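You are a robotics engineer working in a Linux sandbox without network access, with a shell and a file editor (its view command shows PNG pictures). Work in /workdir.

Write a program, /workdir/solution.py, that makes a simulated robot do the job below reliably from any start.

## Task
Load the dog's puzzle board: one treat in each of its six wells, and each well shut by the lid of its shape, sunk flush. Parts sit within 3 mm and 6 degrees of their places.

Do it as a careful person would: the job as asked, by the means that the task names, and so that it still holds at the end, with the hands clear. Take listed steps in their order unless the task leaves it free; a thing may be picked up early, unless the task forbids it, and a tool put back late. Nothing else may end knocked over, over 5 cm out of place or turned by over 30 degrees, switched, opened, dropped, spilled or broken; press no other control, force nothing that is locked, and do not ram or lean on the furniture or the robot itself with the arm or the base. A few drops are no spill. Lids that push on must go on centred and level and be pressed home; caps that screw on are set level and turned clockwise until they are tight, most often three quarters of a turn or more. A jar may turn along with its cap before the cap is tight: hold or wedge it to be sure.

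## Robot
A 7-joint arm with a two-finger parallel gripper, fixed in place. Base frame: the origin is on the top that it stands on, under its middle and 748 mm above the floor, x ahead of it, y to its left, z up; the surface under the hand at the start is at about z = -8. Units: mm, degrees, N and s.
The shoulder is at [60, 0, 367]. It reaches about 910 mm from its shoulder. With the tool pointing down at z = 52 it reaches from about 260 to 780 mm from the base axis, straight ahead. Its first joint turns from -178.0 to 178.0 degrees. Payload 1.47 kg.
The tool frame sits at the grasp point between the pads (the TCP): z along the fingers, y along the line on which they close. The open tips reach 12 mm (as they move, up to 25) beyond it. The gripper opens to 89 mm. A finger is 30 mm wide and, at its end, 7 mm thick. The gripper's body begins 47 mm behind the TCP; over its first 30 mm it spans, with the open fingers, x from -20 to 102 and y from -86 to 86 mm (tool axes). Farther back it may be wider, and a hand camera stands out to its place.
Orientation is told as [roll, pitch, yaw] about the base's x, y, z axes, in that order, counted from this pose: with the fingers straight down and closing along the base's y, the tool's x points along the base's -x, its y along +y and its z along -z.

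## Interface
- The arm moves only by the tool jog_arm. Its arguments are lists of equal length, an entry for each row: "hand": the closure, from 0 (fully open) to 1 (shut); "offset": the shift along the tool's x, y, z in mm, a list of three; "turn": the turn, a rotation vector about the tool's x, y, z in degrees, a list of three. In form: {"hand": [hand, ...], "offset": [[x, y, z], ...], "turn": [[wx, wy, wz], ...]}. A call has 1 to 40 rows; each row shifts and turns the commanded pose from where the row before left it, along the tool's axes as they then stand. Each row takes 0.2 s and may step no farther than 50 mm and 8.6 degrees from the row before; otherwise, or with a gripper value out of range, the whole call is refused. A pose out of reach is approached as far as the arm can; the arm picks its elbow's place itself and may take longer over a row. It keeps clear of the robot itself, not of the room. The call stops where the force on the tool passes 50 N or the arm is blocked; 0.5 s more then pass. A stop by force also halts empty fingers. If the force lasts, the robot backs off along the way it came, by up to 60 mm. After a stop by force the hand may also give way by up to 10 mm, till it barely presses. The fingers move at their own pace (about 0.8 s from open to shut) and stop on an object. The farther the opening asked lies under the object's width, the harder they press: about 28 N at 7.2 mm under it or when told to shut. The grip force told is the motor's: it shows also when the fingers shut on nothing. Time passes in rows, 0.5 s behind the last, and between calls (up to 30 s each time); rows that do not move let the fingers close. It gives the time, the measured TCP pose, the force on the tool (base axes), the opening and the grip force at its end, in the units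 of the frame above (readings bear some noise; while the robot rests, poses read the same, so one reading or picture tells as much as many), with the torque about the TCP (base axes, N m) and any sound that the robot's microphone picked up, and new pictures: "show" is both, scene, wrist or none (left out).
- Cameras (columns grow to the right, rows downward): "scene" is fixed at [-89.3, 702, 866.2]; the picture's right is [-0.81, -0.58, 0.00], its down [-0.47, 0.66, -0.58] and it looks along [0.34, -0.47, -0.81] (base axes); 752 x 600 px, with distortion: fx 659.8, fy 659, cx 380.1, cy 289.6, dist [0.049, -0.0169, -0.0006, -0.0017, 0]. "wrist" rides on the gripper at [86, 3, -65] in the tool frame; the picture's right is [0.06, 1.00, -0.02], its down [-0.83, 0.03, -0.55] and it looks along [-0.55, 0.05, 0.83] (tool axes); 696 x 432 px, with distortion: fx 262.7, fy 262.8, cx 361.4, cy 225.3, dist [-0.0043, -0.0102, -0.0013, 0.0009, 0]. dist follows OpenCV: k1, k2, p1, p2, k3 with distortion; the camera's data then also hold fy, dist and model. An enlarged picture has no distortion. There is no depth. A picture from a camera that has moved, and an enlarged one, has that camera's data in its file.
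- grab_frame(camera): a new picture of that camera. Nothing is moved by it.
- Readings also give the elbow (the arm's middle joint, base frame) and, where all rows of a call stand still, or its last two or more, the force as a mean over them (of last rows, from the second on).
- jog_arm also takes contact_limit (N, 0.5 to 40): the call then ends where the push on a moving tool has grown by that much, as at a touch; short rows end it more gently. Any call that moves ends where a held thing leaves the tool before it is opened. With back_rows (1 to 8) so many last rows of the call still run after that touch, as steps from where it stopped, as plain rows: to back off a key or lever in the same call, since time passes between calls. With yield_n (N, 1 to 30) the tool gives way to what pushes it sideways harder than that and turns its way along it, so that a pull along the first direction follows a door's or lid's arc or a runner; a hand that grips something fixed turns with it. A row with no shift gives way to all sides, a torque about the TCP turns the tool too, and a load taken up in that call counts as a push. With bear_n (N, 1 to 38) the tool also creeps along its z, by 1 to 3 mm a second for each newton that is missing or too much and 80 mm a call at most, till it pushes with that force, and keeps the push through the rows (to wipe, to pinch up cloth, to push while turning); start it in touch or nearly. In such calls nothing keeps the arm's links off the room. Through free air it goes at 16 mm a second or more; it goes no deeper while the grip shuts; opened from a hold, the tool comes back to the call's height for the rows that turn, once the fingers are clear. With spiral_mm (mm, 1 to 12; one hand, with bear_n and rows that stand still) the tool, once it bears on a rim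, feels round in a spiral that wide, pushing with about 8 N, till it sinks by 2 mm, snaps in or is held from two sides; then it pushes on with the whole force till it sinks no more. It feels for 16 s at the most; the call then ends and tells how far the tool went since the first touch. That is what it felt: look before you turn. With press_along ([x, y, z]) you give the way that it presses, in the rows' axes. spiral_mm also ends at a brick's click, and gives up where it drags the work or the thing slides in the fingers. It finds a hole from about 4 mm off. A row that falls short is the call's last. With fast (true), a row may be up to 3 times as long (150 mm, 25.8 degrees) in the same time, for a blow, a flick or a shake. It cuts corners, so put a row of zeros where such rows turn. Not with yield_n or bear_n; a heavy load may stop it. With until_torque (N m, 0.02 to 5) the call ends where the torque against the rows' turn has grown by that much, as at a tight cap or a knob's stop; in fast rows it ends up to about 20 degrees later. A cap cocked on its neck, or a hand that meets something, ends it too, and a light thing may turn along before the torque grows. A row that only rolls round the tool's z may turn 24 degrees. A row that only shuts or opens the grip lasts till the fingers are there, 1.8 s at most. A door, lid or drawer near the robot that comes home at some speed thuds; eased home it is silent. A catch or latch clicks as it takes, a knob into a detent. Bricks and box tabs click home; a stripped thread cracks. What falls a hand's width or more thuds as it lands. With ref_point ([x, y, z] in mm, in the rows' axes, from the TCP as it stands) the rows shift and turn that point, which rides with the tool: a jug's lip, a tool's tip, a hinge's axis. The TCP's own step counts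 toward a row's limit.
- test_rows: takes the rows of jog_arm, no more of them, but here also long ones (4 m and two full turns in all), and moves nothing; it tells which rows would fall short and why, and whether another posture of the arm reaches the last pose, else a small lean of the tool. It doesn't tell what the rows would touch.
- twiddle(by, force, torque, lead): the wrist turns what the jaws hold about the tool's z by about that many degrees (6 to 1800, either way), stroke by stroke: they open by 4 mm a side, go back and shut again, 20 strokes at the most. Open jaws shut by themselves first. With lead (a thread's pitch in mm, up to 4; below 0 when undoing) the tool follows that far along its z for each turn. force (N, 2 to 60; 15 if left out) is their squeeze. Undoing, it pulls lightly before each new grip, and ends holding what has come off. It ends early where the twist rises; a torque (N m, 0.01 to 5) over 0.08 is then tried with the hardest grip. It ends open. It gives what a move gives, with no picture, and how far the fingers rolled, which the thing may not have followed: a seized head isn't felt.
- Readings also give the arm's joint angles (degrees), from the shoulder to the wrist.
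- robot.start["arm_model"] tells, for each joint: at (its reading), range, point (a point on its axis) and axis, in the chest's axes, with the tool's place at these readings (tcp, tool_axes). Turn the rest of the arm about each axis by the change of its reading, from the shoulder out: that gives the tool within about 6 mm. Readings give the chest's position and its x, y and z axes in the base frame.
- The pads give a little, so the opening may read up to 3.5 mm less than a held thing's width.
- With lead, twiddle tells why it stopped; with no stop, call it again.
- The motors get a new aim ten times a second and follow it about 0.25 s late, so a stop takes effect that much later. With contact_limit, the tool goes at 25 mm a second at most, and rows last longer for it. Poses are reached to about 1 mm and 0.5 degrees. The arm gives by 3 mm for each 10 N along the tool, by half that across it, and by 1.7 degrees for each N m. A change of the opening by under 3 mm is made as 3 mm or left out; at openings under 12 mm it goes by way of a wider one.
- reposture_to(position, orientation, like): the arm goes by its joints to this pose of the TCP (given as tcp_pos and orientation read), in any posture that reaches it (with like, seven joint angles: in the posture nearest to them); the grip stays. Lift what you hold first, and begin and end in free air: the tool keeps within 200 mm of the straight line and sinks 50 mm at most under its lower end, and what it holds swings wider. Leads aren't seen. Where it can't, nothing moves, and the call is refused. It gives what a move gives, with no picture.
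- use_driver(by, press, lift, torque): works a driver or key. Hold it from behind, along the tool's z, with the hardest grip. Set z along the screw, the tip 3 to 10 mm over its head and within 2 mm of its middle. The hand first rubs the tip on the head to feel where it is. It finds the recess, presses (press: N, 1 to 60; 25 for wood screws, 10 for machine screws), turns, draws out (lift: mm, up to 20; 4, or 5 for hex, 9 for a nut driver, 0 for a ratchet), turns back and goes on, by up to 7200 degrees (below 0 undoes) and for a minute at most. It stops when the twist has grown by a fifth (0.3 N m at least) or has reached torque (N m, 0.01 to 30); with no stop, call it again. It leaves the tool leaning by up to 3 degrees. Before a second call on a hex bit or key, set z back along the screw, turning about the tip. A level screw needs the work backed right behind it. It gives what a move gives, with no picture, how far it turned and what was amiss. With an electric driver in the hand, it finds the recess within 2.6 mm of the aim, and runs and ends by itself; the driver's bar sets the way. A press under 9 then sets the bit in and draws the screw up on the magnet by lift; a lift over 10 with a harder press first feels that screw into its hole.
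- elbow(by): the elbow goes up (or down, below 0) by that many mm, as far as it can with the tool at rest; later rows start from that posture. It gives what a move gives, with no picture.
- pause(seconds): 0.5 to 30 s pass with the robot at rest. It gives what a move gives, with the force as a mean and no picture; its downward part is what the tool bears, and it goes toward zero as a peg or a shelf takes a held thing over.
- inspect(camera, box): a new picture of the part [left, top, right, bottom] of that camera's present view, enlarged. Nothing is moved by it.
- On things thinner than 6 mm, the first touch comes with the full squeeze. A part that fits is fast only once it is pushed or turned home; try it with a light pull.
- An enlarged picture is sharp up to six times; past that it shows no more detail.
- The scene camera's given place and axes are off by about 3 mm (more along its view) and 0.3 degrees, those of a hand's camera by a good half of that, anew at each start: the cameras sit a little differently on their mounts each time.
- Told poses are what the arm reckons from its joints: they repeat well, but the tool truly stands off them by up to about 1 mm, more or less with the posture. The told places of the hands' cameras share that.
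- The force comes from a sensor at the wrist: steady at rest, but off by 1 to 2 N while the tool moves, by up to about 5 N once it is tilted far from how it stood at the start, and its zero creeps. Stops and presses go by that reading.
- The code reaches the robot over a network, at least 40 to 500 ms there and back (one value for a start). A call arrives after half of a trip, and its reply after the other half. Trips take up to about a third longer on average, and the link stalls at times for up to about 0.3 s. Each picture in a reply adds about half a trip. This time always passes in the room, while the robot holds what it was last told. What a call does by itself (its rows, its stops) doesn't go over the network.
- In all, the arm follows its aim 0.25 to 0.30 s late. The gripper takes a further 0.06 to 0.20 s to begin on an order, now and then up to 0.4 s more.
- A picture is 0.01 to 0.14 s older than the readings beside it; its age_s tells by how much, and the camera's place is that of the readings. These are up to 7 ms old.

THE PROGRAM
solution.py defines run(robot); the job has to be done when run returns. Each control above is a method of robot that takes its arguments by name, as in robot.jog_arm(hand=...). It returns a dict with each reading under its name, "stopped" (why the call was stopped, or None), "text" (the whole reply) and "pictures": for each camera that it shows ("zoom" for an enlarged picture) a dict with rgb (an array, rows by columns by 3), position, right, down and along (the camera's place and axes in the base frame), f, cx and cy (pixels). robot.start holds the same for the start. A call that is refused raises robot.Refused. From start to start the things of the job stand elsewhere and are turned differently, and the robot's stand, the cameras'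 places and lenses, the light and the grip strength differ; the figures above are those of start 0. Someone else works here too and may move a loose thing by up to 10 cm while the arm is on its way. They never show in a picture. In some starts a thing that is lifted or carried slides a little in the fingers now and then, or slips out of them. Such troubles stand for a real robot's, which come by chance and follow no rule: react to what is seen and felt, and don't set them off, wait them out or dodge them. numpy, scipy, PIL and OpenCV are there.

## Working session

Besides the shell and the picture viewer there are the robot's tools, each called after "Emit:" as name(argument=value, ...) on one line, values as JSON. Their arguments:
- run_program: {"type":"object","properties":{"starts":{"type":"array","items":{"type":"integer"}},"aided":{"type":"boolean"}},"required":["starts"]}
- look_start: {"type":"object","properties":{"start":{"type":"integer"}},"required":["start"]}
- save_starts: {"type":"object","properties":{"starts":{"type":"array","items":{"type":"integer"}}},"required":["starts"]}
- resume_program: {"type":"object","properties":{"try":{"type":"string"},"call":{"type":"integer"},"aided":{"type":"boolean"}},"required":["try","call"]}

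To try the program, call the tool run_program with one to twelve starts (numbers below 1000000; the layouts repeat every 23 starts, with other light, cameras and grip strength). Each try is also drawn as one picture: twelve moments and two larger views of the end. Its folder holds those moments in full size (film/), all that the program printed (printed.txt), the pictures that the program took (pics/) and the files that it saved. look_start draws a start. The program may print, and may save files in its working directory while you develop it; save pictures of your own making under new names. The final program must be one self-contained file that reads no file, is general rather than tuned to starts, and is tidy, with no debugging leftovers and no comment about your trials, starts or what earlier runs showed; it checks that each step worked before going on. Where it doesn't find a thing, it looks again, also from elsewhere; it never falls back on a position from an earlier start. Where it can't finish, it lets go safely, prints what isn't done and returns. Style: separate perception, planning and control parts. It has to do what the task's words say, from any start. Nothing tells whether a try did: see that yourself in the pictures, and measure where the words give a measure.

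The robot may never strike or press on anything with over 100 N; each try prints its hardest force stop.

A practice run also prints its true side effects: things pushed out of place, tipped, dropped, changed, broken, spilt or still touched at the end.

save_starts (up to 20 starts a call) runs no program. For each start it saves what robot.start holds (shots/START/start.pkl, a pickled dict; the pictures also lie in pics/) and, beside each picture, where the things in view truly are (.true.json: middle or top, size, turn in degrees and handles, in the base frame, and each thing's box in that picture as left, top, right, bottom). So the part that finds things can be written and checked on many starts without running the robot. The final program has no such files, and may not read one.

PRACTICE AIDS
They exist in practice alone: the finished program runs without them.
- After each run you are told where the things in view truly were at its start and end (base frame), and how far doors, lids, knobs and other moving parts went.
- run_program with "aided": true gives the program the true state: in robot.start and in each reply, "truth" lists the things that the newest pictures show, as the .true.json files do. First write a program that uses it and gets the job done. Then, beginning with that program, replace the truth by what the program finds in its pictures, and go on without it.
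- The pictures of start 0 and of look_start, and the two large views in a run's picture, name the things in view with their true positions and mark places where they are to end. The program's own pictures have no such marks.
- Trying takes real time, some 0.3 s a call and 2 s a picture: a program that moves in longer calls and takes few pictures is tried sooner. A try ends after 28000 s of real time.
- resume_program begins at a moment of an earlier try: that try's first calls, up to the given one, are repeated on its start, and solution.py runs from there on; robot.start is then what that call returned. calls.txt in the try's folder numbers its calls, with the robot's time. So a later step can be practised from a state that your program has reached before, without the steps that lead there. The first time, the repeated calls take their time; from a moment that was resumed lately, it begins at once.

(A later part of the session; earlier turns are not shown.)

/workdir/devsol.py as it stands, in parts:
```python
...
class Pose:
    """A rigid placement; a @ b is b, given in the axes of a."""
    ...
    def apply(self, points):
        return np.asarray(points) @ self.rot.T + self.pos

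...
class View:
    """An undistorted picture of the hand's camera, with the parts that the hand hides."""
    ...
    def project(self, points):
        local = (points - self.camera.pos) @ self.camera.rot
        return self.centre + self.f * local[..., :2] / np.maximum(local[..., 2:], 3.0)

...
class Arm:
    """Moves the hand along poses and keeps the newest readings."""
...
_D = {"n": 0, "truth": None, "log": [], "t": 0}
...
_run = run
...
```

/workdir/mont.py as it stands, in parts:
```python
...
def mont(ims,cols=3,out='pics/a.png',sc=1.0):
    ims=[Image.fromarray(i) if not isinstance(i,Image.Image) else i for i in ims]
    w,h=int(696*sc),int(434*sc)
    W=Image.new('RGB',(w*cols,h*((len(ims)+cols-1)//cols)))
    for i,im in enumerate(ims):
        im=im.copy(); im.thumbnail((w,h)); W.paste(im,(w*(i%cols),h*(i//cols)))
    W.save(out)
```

```bash
cd /workdir; cat src/e_job.py src/z_dev.py build.sh ed.py mont.py
```

```text
# ======================================================================================
# The job
# ======================================================================================

class Job:
    def __init__(self, robot):
        self.robot = robot
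        self.arm = Arm(robot)
        self.eye = Eye(robot, self.arm)
        self.map = TableMap()
        self.board = None
        self.held = None     # the thing in the fingers, with its pose in tool axes
        self.letdowns = []   # places where a spot could not be taken

    # ---- Getting about and looking ---------------------------------------------------

    def space(self, gap=None, held=None):
        held = held or self.held
        load = [held.pose.apply(part) for part in held.solid] if held else []
        return Space(self.board, self.map.spots, self.arm.opening if gap is None else gap, load)

    def travel(self, goal, gap=None):
        """Go to a pose by a clear route; empty fingers take the given opening on the way."""
        route = plan_route(self.space(), self.arm.aim, goal)
        if gap is not None:
            self.arm.gap = gap
        self.arm.move(*route)

    def look_at(self, target, distance):
        self.travel(plan_look(self.space(FULL_GAP), self.eye.mount, self.arm.pose, target,
                              distance), FULL_GAP)
        self.arm.straighten()

    def survey(self, enough):
        """Look over the table from high up, farther and farther round, till enough is found."""
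        middle = bearing((self.board.pose if self.board else self.arm.pose).pos - SHOULDER)
        best = 1.0
        for offset in (0, -40, 40, 80, -80):
            pose = survey_pose(np.clip(middle + offset, -130.0, 105.0))
            self.travel(pose, FULL_GAP)
            view = self.eye.wide()
            if self.board is None or not self.board.wells:
                score, board = spot_board(view, BOARD_HEIGHT - 5.0, (0.93, 1.0, 1.07))
                note("survey", board, score=score)  # DEV
                if score > best:
                    best, self.board = score, board
            self.map.update(view, self.board)
            note("map", self.map)  # DEV
            if enough():
                return

    def find_board(self):
        """Measure the board from straight above; look for it if it is not where it was."""
        for attempt in range(4):
            self.look_at(self.board.pose.pos, 330.0 + 40.0 * attempt)
            wide = self.eye.wide()
            known = bool(self.board.wells)
            scales = [self.board.scale] if known else np.arange(0.9, 1.11, 0.04)
            score, board = spot_board(wide, self.board.top, scales)
            note("spot_board", board, score=score)  # DEV
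            if score < 0.9:
                continue
            if apart(board.pose.pos, self.board.pose.pos) > 40:
                self.board = replace(self.board, pose=Pose(board.pose.pos, self.board.pose.rot))
                continue
            view = self.eye.close(board.corners(grown=20.0))
            leeway = (30, 30, 0.01, 30, 0.1 if known else 20)
            board, _, _ = fit_board(board, [view], leeway, ((0, 12.0), (0, 4.0)))
            if known and abs(wrapped(board.pose.heading - self.board.pose.heading)) > 90:
                board.pose = board.pose @ Pose(rot=spin(180.0))
            board.wells = self.board.wells or name_wells(view, board)
            board, _, agreement = fit_board(board, [view], leeway, ((2, 2.0), (0, 1.2)))
            note("find_board", board, agreement=agreement, wells=[(w.shape.name[:3], round(w.place.heading)) for w in board.wells])  # DEV
            if agreement > 0.6:
                self.board = replace(board, scale=self.board.scale) if known else board
                self.map.update(wide, self.board)
                return view
        raise Setback("the board is not to be made out")

    def calibrate(self):
        """Feel the board's height, then fit its size and the camera's mount from all round."""
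        touch = plan_touch(self.space(0.0), self.board, self.arm.pose)
        self.travel(touch.raised(25.0), 0.0)
        if not self.arm.feel(touch.raised(-18.0), 3.0):
            raise Setback("the fingers did not meet the board")
        # The board was seen from straight above, so its size follows its height.
        rise = self.arm.pose.pos[2] - touch.pos[2]
        self.board = replace(self.board, pose=self.board.pose.raised(rise),
                             scale=self.board.scale * (1 - rise / 330.0))
        self.arm.rise(40.0)
        views = []
        for pose in plan_calibration(self.space(FULL_GAP), self.board, self.arm.pose):
            self.travel(pose, FULL_GAP)
            views.append(self.eye.close(self.board.corners()))
        board, mount_error, agreement = fit_board(
            self.board, views, (10, 10, 0.01, 5, 3), ((8, 3.0), (2, 2.0), (0, 1.2)),
            self.eye.mount_error)
        note("calibrate", board, agreement=agreement, mount=mount_error, rise=rise, n=len(views))  # DEV
        if agreement < 0.55:
            raise Setback("the views of the board disagree")
        self.board, self.eye.mount_error = board, mount_error

    def sight_well(self, well):
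        """From beside a well: the board as it lies now, and the view that shows it."""
        view = self.eye.close(self.board.mouth(well).apply(polygon(75.0)))
        board, _, agreement = fit_board(self.board, [view], (5, 5, 0.5, 0.5, 0.001),
                                        ((5, 1.5), (0, 1.0)))
        note("sight_well", board, agreement=agreement, change=board.mouth(well).pos - self.board.mouth(well).pos)  # DEV
        if agreement < 0.45:
            raise Setback("the board no longer lies as it was seen")
        return board, view

    # ---- Taking and holding things ---------------------------------------------------

    def choose_spot(self, is_lid):
        """The next spot to take: treats with the most room first, lids from near to far."""
        def rank(spot):
            failures = sum(apart(spot.pos, place) < 15 for place in self.letdowns)
            if is_lid:
                return failures, apart(spot.pos, self.board.pose.pos)
            gaps = [apart(spot.pos, other.pos) for other in spots if other is not spot]
            return failures, -sum(gap < 180 for gap in gaps), -min(gaps, default=0.0)

        spots = self.map.of_kind(is_lid)
        spot = min(spots, key=rank, default=None)
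        return spot if spot and rank(spot)[0] < 3 else None

    def examine(self, is_lid):
        """Go over the next lid or treat and tell what it is and how it lies."""
        if self.choose_spot(is_lid) is None:
            self.survey(lambda: self.choose_spot(is_lid) is not None)
        for _ in range(4):
            wanted = self.choose_spot(is_lid)
            if wanted is None:
                break
            self.letdowns.append(wanted.pos)
            self.look_at(wanted.pos, 215.0)
            fresh = self.map.update(self.eye.wide(), self.board)
            note("map", self.map)  # DEV
            near = [spot for spot in fresh
                    if spot.is_lid == is_lid and apart(spot.pos, wanted.pos) < 30]
            if near:
                spot = min(near, key=lambda spot: apart(spot.pos, wanted.pos))
                view = self.eye.close(spot.pos + polygon(62.0 if is_lid else 36.0))
                shapes = [well.shape for well in self.board.wells if not well.shut]
                return (spot, *recognise(view, spot, self.board, shapes))
        raise Setback(f"no {'lid' if is_lid else 'treat'} is to be seen")

    def width_of(self, thing):
        return (KNOB_WIDTH if thing.shape else TREAT_WIDTH) * self.board.scale

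    def open_gap(self, thing):
        return self.width_of(thing) + (14.0 if thing.shape else 10.0)

    def space_for(self, spot, thing):
        others = [other for other in self.map.spots if other is not spot]
        return Space(self.board, others, self.open_gap(thing))

    def pick(self, spot, thing, sighting, grip):
        """Look once more from just above the thing, then take it and lift it."""
        self.travel(backed_off(thing.pose @ grip), self.open_gap(thing))
        radius = 62.0 if thing.shape else 36.0
        thing = pin_down(thing, sighting, self.eye.close(thing.pose.apply(polygon(radius, z=9.0))))
        grasp = thing.pose @ grip
        self.arm.move(grasp @ Pose([0.0, 0.0, -30.0 if thing.shape else -17.0]))
        if self.arm.feel(self.arm.steered_to(grasp), 4.0):
            if length(self.arm.pose.pos - grasp.pos) > 5.0:
                raise Setback("the fingers met something on their way down")
            self.arm.rise(1.0)
        self.arm.set_gap(self.width_of(thing) - 10.0)
        in_hand = self.arm.pose.inverse() @ thing.pose
        in_hand.pos[1] = 0.0
        self.held = replace(thing, pose=in_hand)
        self.check_hold()
        self.map.spots.remove(spot)
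        self.letdowns.pop()
        self.arm.rise(APPROACH)
        self.check_hold()

    def check_hold(self):
        excess = self.arm.opening - self.width_of(self.held)
        note("hold", excess=excess)  # DEV
        if excess < -6.0:
            self.held = None
            raise Setback("the fingers are empty")

    def measure_hold(self):
        """See how the held thing sits in the fingers now."""
        expected = self.arm.pose @ self.held.pose
        radius = 62.0 if self.held.shape else 34.0
        view = self.eye.close(expected.apply(polygon(radius, z=8.0)))
        pose = find_in_hand(view, self.held, expected)
        self.held = replace(self.held, pose=self.arm.pose.inverse() @ pose)

    def let_go(self, spare=9.0):
        self.arm.set_gap(self.arm.opening + spare)
        self.held = None

    def set_down(self, pose):
        """Put the held thing on the table at this pose."""
        tool = pose @ self.held.pose.inverse()
        self.travel(tool.raised(20.0))
        self.check_hold()
        self.arm.feel(tool.raised(-8.0), 3.0)
        self.map.spots.append(Spot(self.held.shape is not None, pose.pos + UP * 12.0,
                                   self.held.colour))
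        self.let_go(14.0)
        self.arm.move(backed_off(self.arm.aim))

    # ---- Treats ----------------------------------------------------------------------

    def fill(self, well):
        spot, treat, sighting = self.examine(is_lid=False)
        space = self.space_for(spot, treat)
        self.pick(spot, treat, sighting, plan_treat_grip(space, treat, self.board.scale))
        self.travel(plan_treat_drop(space, self.space(), self.board, well, self.arm.pose))
        self.check_hold()
        board, _ = self.sight_well(well)
        try:
            self.measure_hold()
        except Setback as setback:
            note("in hand", why=str(setback))  # DEV
        rot = tool_rot(self.arm.pose.heading)
        middle = rot @ self.held.pose.apply(UP * TREAT_HEIGHT / 2)
        drop = Pose(board.mouth(well).pos - middle * (1, 1, 0), rot).raised(
            tip_reach(TREAT_WIDTH) + 1.0)
        self.arm.move(drop.raised(18.0))
        self.check_hold()
        if self.arm.feel(self.arm.steered_to(drop), 3.0):
            self.arm.rise(1.0)
        self.let_go(6.0)
        self.arm.rise(APPROACH)
        well.filled = True

    # ---- Lids ------------------------------------------------------------------------

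    def shut_next(self):
        spot, lid, sighting = self.examine(is_lid=True)
        well = next(well for well in self.board.wells if well.shape == lid.shape)
        space = self.space_for(spot, lid)
        move = plan_lid_move(
            space, lambda grip: self.space(KNOB_WIDTH, replace(lid, pose=grip.inverse())),
            self.board, well, lid)
        if move is None:
            grip, place = plan_fetch(space, self.board, lid, self.map.free_places(65.0))
            self.pick(spot, lid, sighting, grip)
            self.set_down(place)
            return
        grip, fit, hover = move
        self.pick(spot, lid, sighting, grip)
        self.travel(hover)
        self.check_hold()
        board, _ = self.sight_well(well)
        self.measure_hold()
        self.insert(board.seat(well) @ fit @ self.held.pose.inverse())
        self.let_go(6.0)
        self.press_flush()
        self.arm.rise(APPROACH)
        well.shut = True

    def insert(self, seated):
        """Line the held lid up just over its well and lower it till it sits."""
        depth = LID_THICKNESS * self.board.scale
        self.arm.move(seated.raised(depth + 14.0), seated.raised(depth + 6.0))
        for height in (4.0, 3.0, 2.0):
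            self.arm.jog([self.arm.steered_to(seated.raised(depth + height))])
            note("line up", err=self.arm.pose.pos - seated.pos, turn=turn_of(self.arm.pose.rot @ seated.rot.T))  # DEV
            if apart(self.arm.pose.pos, seated.pos) < 0.4:
                break
        self.check_hold()
        self.arm.feel(self.arm.aim.raised(-depth - height - 3.0), 8.0)
        note("lowered", err=self.arm.pose.pos - seated.pos)  # DEV
        if self.arm.pose.pos[2] - seated.pos[2] > 2.0:
            self.arm.press(15.0, spiral_mm=3.0)
            note("spiral", err=self.arm.pose.pos - seated.pos)  # DEV
        if self.arm.pose.pos[2] - seated.pos[2] > 2.0:
            raise Setback("the lid did not go into its well")

    def press_flush(self):
        """Press on the lid's plate with the finger tips, and check that it is level with the board."""
        self.arm.feel(self.arm.aim.raised(-10.0), 10.0)
        proud = self.arm.pose.pos[2] - tip_reach(self.arm.opening) - self.board.top
        note("flush", proud=proud)  # DEV
        if proud > 1.5:
            raise Setback("the lid stands proud of the board")

    # ---- The whole -------------------------------------------------------------------

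    def recover(self):
        """After a setback: get the hand clear, and empty it onto the table."""
        self.arm.rise(APPROACH)
        if self.held is not None:
            place = min(self.map.free_places(65.0), key=lambda p: apart(p, self.arm.pose.pos)
                        + 10 * max(0, abs(apart(p, SHOULDER) - 480) - 150))
            self.set_down(Pose([*place[:2], self.board.foot], (self.arm.pose @ self.held.pose).levelled().rot))
        self.find_board()

    def work(self):
        self.arm.straighten()
        self.survey(lambda: self.board and min(len(self.map.of_kind(kind))
                                               for kind in (True, False)) >= 6)
        self.find_board()
        self.calibrate()
        for _ in range(24):
            try:
                empty = [well for well in self.board.wells if not well.filled]
                if empty:
                    self.fill(empty[0])
                    if len(empty) in (1, 4):
                        self.find_board()
                elif not all(well.shut for well in self.board.wells):
                    self.shut_next()
                else:
                    break
            except Setback as setback:
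                print(f"Setback: {setback}.")
                self.recover()
        self.find_board()


def run(robot):
    Job(robot).work()


# ---- development wrapper
import pickle as _pk, time as _time, traceback as _tb
np.set_printoptions(precision=2, suppress=True, linewidth=200)
_D = {"n": 0, "truth": None, "log": [], "t": 0}
def _fmt(v):
    return f"{v:.2f}" if isinstance(v, (float, np.floating)) else str(v)
def note(tag, obj=None, **kw):
    s = f"[{_D['n']} t={_D['t']:.0f}] {tag}"
    T = _D["truth"] or []
    if isinstance(obj, Thing):
        nm = obj.shape.name if obj.shape else "dog treat"
        s += f" {nm} {obj.pose.pos} h={obj.pose.heading:.1f} tilt={obj.pose.tilt:.1f}"
        pts = np.vstack(obj.solid); mid = (pts.max(0) + pts.min(0)) / 2; mid[2] = pts[:, 2].max() / 2
        c = [t for t in T if t["name"].startswith(nm)]
        if c:
            t = min(c, key=lambda t: apart(t["centre"], obj.pose.pos)); per = obj.shape.period if obj.shape else 90
            k = round((t["yaw"] - obj.pose.heading) / per) * per
            s += f" ERR {obj.pose.apply(spin(k) @ mid) - t['centre']} {obj.pose.heading + k - t['yaw']:.1f} truetilt {t['tilt']}"
    elif isinstance(obj, Board):
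        s += f" {obj.pose.pos} h={obj.pose.heading:.2f} k={obj.scale:.4f}"
        if tag == "calibrate":
            s += "".join(f" TRUE {t['centre'][:2]} {t['foot_top_z']} {t['yaw']} {t['size'][0]/310:.4f}" for t in T if "board" in t["name"])
    elif isinstance(obj, TableMap):
        s += " L" + str([tuple(map(int, p.pos[:2])) for p in obj.of_kind(True)]).replace(" ", "") + " T" + str([tuple(map(int, p.pos[:2])) for p in obj.of_kind(False)]).replace(" ", "")
    print(s, *[f"{k}={_fmt(v)}" for k, v in kw.items()], file=_D.get("out"))
class _Rec:
    def __init__(s, robot):
        s.r = robot; s.start = robot.start; s.Refused = robot.Refused; _D["log"].append(("start", {}, robot.start))
    def __getattr__(s, name):
        def call(**kw):
            _D["n"] += 1
            try:
                r = getattr(s.r, name)(**kw)
            except s.r.Refused as e:
                _D["log"].append((name, kw, str(e))); note("REFUSED " + name, why=str(e)); raise
            _D["log"].append((name, kw, r)); _D["t"] = r.get("t", _D["t"])
            if r.get("pictures"): _D["truth"] = r.get("truth")
            if r.get("stopped") and "as was asked" not in r["stopped"]: note("STOPPED", why=r["stopped"])
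            extra = [l for l in r["text"].split("\n") if "sound" in l or "heard" in l or "spiral" in l or "short" in l]
            if extra: note("TEXT", text=extra)
            return r
        return call
_run = run
def run(robot):
    import sys
    t0 = _time.process_time(); _D["out"] = open("notes.txt", "w"); real = sys.stdout
    class Tee:
        def write(s, x): real.write(x); _D["out"].write(x)
        def flush(s): real.flush()
    sys.stdout = Tee()
    try:
        _run(_Rec(robot))
    finally:
        print(f"cpu {_time.process_time() - t0:.0f}s"); sys.stdout = real; _D["out"].close()
        for _, _, r in _D["log"]:
            for p in (r.get("pictures") or {}).values() if isinstance(r, dict) else ():
                p["rgb"] = cv2.imencode(".png", p["rgb"])[1]
        _pk.dump(_D["log"], open("log.pkl", "wb"))
#!/bin/bash
# build.sh dev [extra] | final
cd /workdir
if [ "$1" = final ]; then cat src/[a-e]_*.py | grep -v '# DEV$' > solution.py
else cat src/[a-e]_*.py $2 src/z_dev.py > solution.py; fi
cat src/[a-e]_*.py src/z_dev.py > devsol.py
python3 -c "import ast;ast.parse(open('/workdir/solution.py').read())"
def sub(f,a,b,n=1):
    import glob
    f=glob.glob(f'/workdir/src/{f}_*.py')[0]; s=open(f).read()
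    assert s.count(a)==n,(s.count(a),a)
    open(f,'w').write(s.replace(a,b))
def between(f,a,b,new):
    import glob
    f=glob.glob(f'/workdir/src/{f}_*.py')[0]; s=open(f).read()
    assert s.count(a)==1,(s.count(a),a)
    i=s.index(a); j=s.index(b,i+1) if b else len(s)
    open(f,'w').write(s[:i]+new+s[j:])
import pickle,sys
from PIL import Image
def mont(ims,cols=3,out='pics/a.png',sc=1.0):
    ims=[Image.fromarray(i) if not isinstance(i,Image.Image) else i for i in ims]
    w,h=int(696*sc),int(434*sc)
    W=Image.new('RGB',(w*cols,h*((len(ims)+cols-1)//cols)))
    for i,im in enumerate(ims):
        im=im.copy(); im.thumbnail((w,h)); W.paste(im,(w*(i%cols),h*(i//cols)))
    W.save(out)
```

View /workdir/runs/006_start0/film.png

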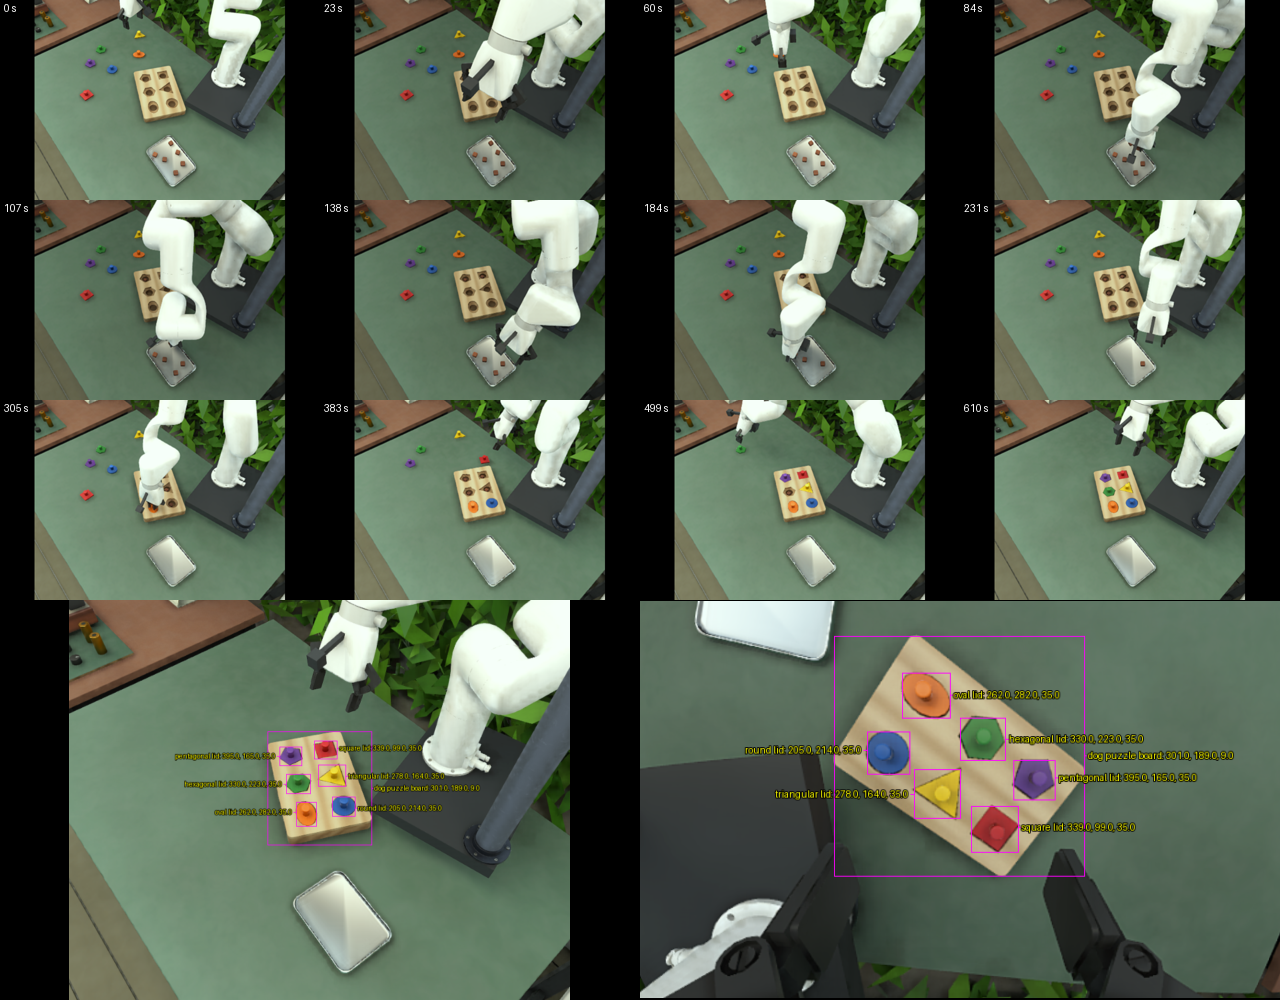

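```bash
cd /workdir; cat > lg.py <<'E'
import pickle,cv2,glob,numpy as np
from devsol import *
import devsol
from mont import mont
def load(run):
    f=glob.glob(f'/workdir/runs/{int(run):03d}_*/log.pkl')[0]
    L=pickle.load(open(f,'rb'))
    for _,_,r in L:
        if isinstance(r,dict):
            for p in (r.get('pictures') or {}).values():
                if p['rgb'].ndim<3: p['rgb']=cv2.imdecode(p['rgb'],cv2.IMREAD_UNCHANGED)
    return L
def pose_at(L,i):
    while not (isinstance(L[i][2],dict) and 'tcp_pos' in L[i][2]): i-=1
    r=L[i][2]
    return Pose(r['tcp_pos'],Rotation.from_euler('xyz',r['orientation'],degrees=True).as_matrix()@Arm.READING_ZERO), r['opening']
def pic(L,i):
    p=L[i][2]['pictures']; return p.get('zoom') or p['wrist']
def view(L,i,me=np.zeros(6)):
    t,g=pose_at(L,i); return View(pic(L,i),t,g,np.array(me,float))
def draw(v,pts=None,solid=None,pose=None,im=None):
    im=np.uint8(v.rgb).copy() if im is None else im
    if solid is not None:
        for part in solid:
            h=cv2.convexHull(np.int32(v.project(pose.apply(part))*16)); cv2.polylines(im,[h],True,(0,255,255),1,cv2.LINE_AA,4)
    if pts is not None:
        for p in pts: cv2.circle(im,tuple(np.int32(p*16)),20,(255,255,255),-1,cv2.LINE_AA,4)
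    return im
E
cat > t2.py <<'E'
from lg import *
L=load(6)
print([t for t in L[0][2]['truth']])
mont([pic(L,i)['rgb'] for i in (28,30,38,150,191,211,297,317,149)],3,0.9)
for i in (155,156,216,217): print(L[i][1],L[i][2]['text'])
E
python3 t2.py
```

```text
[{'name': 'dog puzzle board', 'centre': [300.0, 190.0, 9.0], 'size': [287.0, 194.0, 35.0], 'yaw': -41.0, 'tilt': 0, 'foot_top_z': [-8.0, 27.0]}, {'name': 'dog treat', 'centre': [126.0, 451.0, 3.0], 'size': [18.0, 18.0, 16.0], 'yaw': -170.0, 'tilt': 0, 'foot_top_z': [-5.0, 11.0]}, {'name': 'round lid', 'centre': [595.0, 203.0, 7.0], 'size': [54.0, 54.0, 31.0], 'yaw': -41.0, 'tilt': 0, 'foot_top_z': [-8.0, 23.0]}, {'name': 'dog treat', 'centre': [83.0, 445.0, 3.0], 'size': [18.0, 18.0, 16.0], 'yaw': 28.0, 'tilt': 0, 'foot_top_z': [-5.0, 11.0]}, {'name': 'triangular lid', 'centre': [657.0, -92.0, 7.0], 'size': [69.0, 60.0, 31.0], 'yaw': -7.0, 'tilt': 0, 'foot_top_z': [-8.0, 23.0]}, {'name': 'dog treat', 'centre': [18.0, 463.0, 3.0], 'size': [18.0, 18.0, 16.0], 'yaw': -138.0, 'tilt': 0, 'foot_top_z': [-5.0, 11.0]}, {'name': 'square lid', 'centre': [580.0, 399.0, 7.0], 'size': [48.0, 48.0, 31.0], 'yaw': 170.0, 'tilt': 0, 'foot_top_z': [-8.0, 23.0]}, {'name': 'dog treat', 'centre': [101.0, 373.0, 3.0], 'size': [18.0, 18.0, 16.0], 'yaw': 159.0, 'tilt': 0, 'foot_top_z': [-5.0, 11.0]}, {'name': 'oval lid', 'centre': [551.0, 32.0, 7.0], 'size': [65.0, 44.0, 31.0], 'yaw': 36.0, 'tilt': 0, 'foot_top_z': [-8.0, 23.0]}, {'name': 'dog treat', 'centre': [56.0, 390.0, 3.0], 'size': [18.0, 18.0, 16.0], 'yaw': -77.0, 'tilt': 0, 'foot_top_z': [-5.0, 11.0]}, {'name': 'hexagonal lid', 'centre': [752.0, 127.0, 7.0], 'size': [52.0, 60.0, 31.0], 'yaw': 151.0, 'tilt': 0, 'foot_top_z': [-8.0, 23.0]}, {'name': 'dog treat', 'centre': [15.0, 417.0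, 3.0], 'size': [18.0, 18.0, 16.0], 'yaw': 126.0, 'tilt': 0, 'foot_top_z': [-5.0, 11.0]}, {'name': 'pentagonal lid', 'centre': [718.0, 238.0, 7.0], 'size': [57.0, 54.0, 31.0], 'yaw': 110.0, 'tilt': 0, 'foot_top_z': [-8.0, 23.0]}]Traceback (most recent call last):
    format = EXTENSION[ext]
             ~~~~~~~~~^^^^^
KeyError: ''

The above exception was the direct cause of the following exception:

Traceback (most recent call last):
  File "/workdir/t2.py", line 4, in <module>
    mont([pic(L,i)['rgb'] for i in (28,30,38,150,191,211,297,317,149)],3,0.9)
    ~~~~^^^^^^^^^^^^^^^^^^^^^^^^^^^^^^^^^^^^^^^^^^^^^^^^^^^^^^^^^^^^^^^^^^^^^
  File "/workdir/mont.py", line 9, in mont
    W.save(out)
    ~~~~~~^^^^^
ValueError: unknown file extension: 
```

View /workdir/pics/a.png

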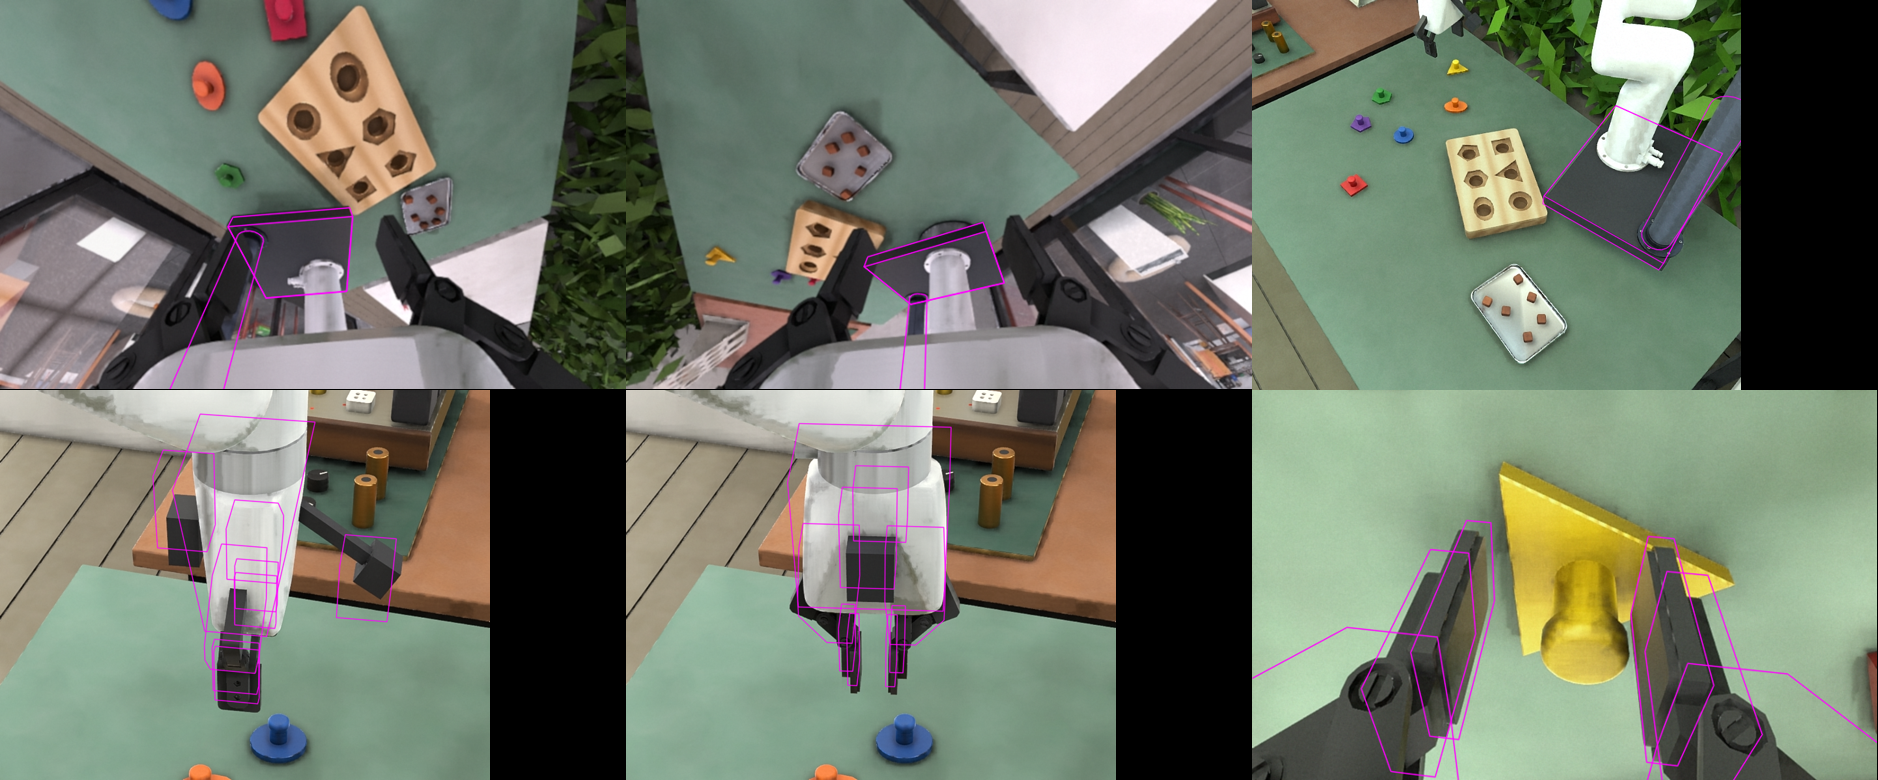

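```bash
cd /workdir; sed -i "s/def mont(ims,cols=3,out='pics\/a.png',sc=1.0)/def mont(ims,cols=3,sc=1.0,out='pics\/a.png')/" mont.py; sed -i '/^print(\[t for/d' t2.py; python3 t2.py
```

```text
{'hand': [0.886020255479382], 'offset': [[0.12385338816523017, 0.037053514078138505, 12.460143175548076]], 'turn': [[0.0, 0.0, 0.0]], 'contact_limit': 8.0} t: 290.6
tcp_pos: [261.8, 281.7, 54.7]
orientation: [-0.3, -0.8, -84.7]
ft_force: [0.0, 0.3, 1.3]
torque: [-0.06, 0.0, 0.0]
opening: 19.6
finger_force: 21.7
joint angles: [23.3, 21.4, 23.5, 150.0, -39.0, 14.0, -11.7]
elbow: [190.8, 79.2, 622.0]
joints allow a turn about the tool's z of: [260.0, -190.0]
chest position: [0.0, -0.0, 367.1]
chest axes: [[1.0, 0.0, 0.0], [0.0, 1.0, 0.0], [0.0, 0.0, 1.0]]
stopped in row 1: the force on the tool changed by as much as was asked; the commanded pose now lies on the row's line, as far along as the tool got
{'hand': [0.886020255479382, 0.886020255479382, 0.886020255479382, 0.886020255479382], 'offset': [[0.0, 0.0, 0.0], [0.0, 0.0, 0.0], [0.0, 0.0, 0.0], [0.0, 0.0, 0.0]], 'turn': [[0.0, 0.0, 0.0], [0.0, 0.0, 0.0], [0.0, 0.0, 0.0], [0.0, 0.0, 0.0]], 'bear_n': 15.0, 'spiral_mm': 3.0} t: 305.4
tcp_pos: [261.7, 281.3, 51.6]
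orientation: [-0.2, -1.1, -84.4]
ft_force: [-0.2, -0.1, 0.5]
mean force: [-1.02, -0.62, 8.0]
torque: [0.0, -0.01, -0.01]
opening: 19.6
finger_force: 22.2
joint angles: [24.5, 21.9, 22.3, 149.7, -40.1, 13.8, -10.9]
elbow: [191.9, 82.1, 621.2]
joints allow a turn about the tool's z of: [260.0, -190.0]
the tool went since the first touch: [0.0, -0.2, -2.6]
chest position: [0.0, -0.0, 367.1]
chest axes: [[1.0, 0.0, 0.0], [0.0, 1.0, 0.0], [0.0, 0.0, 1.0]]
stopped in row 4: it sank and bears again, or is held from two sides; the commanded pose is now the measured one
{'hand': [0.886020255479382], 'offset': [[-0.029678238317501382, 0.005544559475708866, 12.460777224549588]], 'turn': [[0.0, 0.0, 0.0]], 'contact_limit': 8.0} t: 405.5
tcp_pos: [339.2, 97.0, 57.6]
orientation: [0.1, 0.2, 169.0]
ft_force: [-0.6, -1.3, -0.8]
torque: [-0.06, 0.05, 0.03]
opening: 20.0
finger_force: 23.1
joint angles: [44.2, 14.7, -15.7, 160.8, 36.7, 6.2, 3.5]
elbow: [158.1, 76.2, 638.0]
joints allow a turn about the tool's z of: [200.0, -260.0]
chest position: [0.0, -0.0, 367.1]
chest axes: [[1.0, 0.0, 0.0], [0.0, 1.0, 0.0], [0.0, 0.0, 1.0]]
stopped in row 1: the force on the tool changed by as much as was asked; the commanded pose now lies on the row's line, as far along as the tool got
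{'hand': [0.886020255479382, 0.886020255479382, 0.886020255479382, 0.886020255479382], 'offset': [[0.0, 0.0, 0.0], [0.0, 0.0, 0.0], [0.0, 0.0, 0.0], [0.0, 0.0, 0.0]], 'turn': [[0.0, 0.0, 0.0], [0.0, 0.0, 0.0], [0.0, 0.0, 0.0], [0.0, 0.0, 0.0]], 'bear_n': 15.0, 'spiral_mm': 3.0} t: 415.6
tcp_pos: [338.0, 97.9, 51.3]
orientation: [0.3, -0.2, 168.9]
ft_force: [0.9, -0.9, 0.1]
mean force: [-1.45, -1.08, 7.64]
torque: [-0.01, 0.0, 0.02]
opening: 20.0
finger_force: 23.4
joint angles: [41.8, 16.2, -12.8, 160.1, 38.3, 5.7, 2.3]
elbow: [166.1, 78.9, 634.0]
joints allow a turn about the tool's z of: [200.0, -260.0]
the tool went since the first touch: [-0.9, 0.7, -0.7]
chest position: [0.0, -0.0, 367.1]
chest axes: [[1.0, 0.0, 0.0], [0.0, 1.0, 0.0], [0.0, 0.0, 1.0]]
stops so far: 1, the hardest at 50 N
stopped in row 4: the force on the tool passed its limit at 50 N (the readings are from after the stop); the commanded pose is now the measured one
```

View /workdir/pics/a.png

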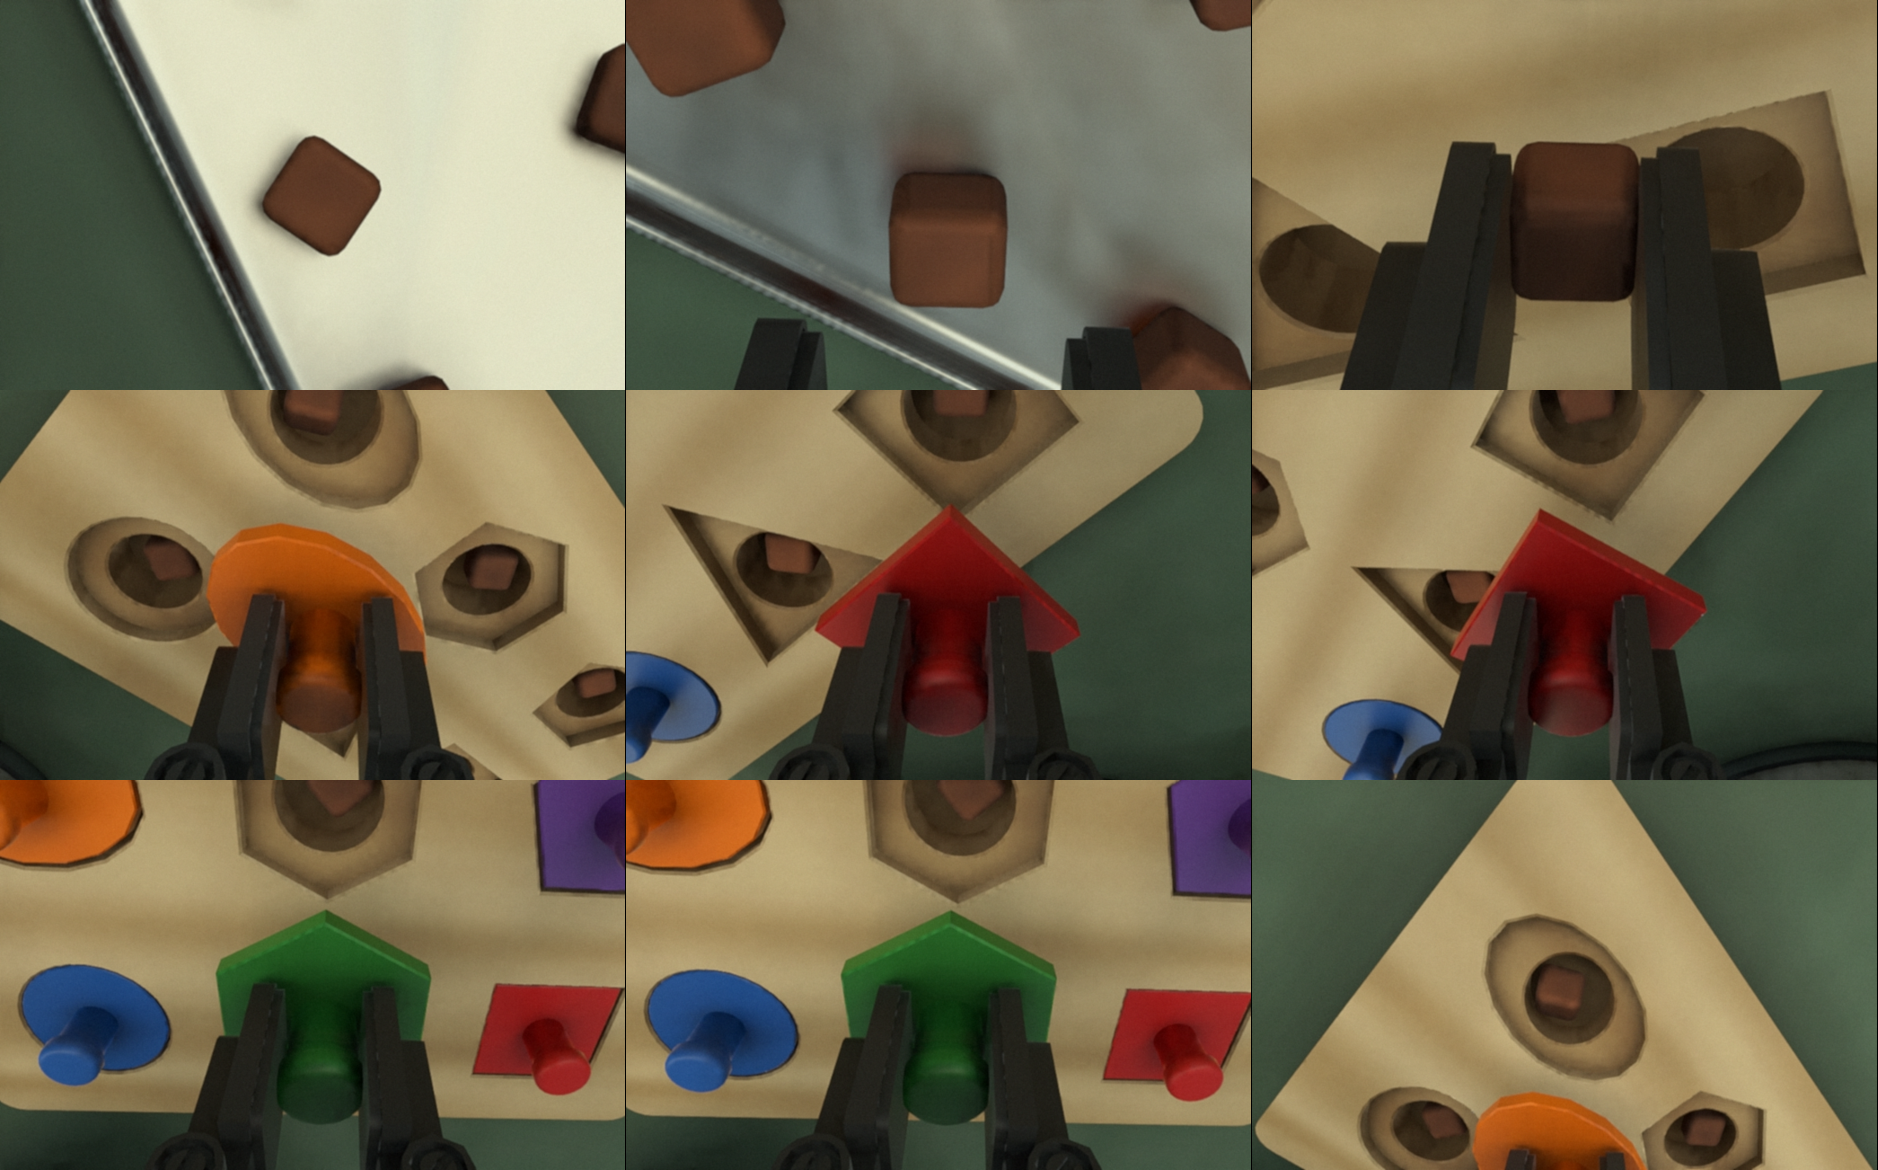

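```bash
cd /workdir; cat > replay.py <<'E'
"""Replay a logged run against devsol as far as the calls match; hooks collect pictures."""
from lg import *
import sys
class Done(Exception): pass
class Fake:
    class Refused(Exception): pass
    def __init__(s,L): s.L=L; s.i=0; s.start=L[0][2]
    def __getattr__(s,name):
        def call(**kw):
            s.i+=1; devsol._D['n']=s.i
            if s.i>=len(s.L) or s.L[s.i][0]!=name: raise Done(f'diverged at {s.i}')
            r=s.L[s.i][2]
            if isinstance(r,str): raise s.Refused(r)
            if r.get('pictures'): devsol._D['truth']=r.get('truth')
            return r
        return call
if __name__=='__main__':
    L=load(sys.argv[1]); R=Fake(L); rec={}
    f0=devsol.fit_solid
    def fs(solid,sight,guess,lee):
        p,m=f0(solid,sight,guess,lee)
        if R.i not in rec or m<rec[R.i][-1]: rec[R.i]=(solid,sight,guess,p,m)
        return p,m
    devsol.fit_solid=fs; devsol._D['out']=open('/dev/null','w')
    try: devsol._run(R)
    except Done as e: print(e)
    pickle.dump(rec,open('rec.pkl','wb')); print(list(rec))
E
python3 replay.py 6; cat > t2.py <<'E'
from lg import *
rec=pickle.load(open('rec.pkl','rb'))
ims=[]
for i in (28,30,38,150,191,211,297,317,250):
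    solid,s,g,p,m=rec[i]; v,o=s[-1]; ims.append(draw(v,o,solid,g if i>30 else p))
mont(ims,3,.9)
E
python3 t2.py
```

```text
Setback: the arm did not get where it was sent.
Setback: the held thing is hard to make out.
Setback: the thing no longer lies as it was seen.
Setback: the held thing is hard to make out.
[28, 30, 38, 45, 47, 54, 68, 70, 77, 88, 90, 98, 105, 107, 114, 121, 123, 130, 141, 143, 150, 162, 164, 171, 182, 184, 191, 202, 204, 211, 223, 225, 232, 241, 243, 250, 264, 266, 275, 277, 288, 290, 297, 308, 310, 317]
```

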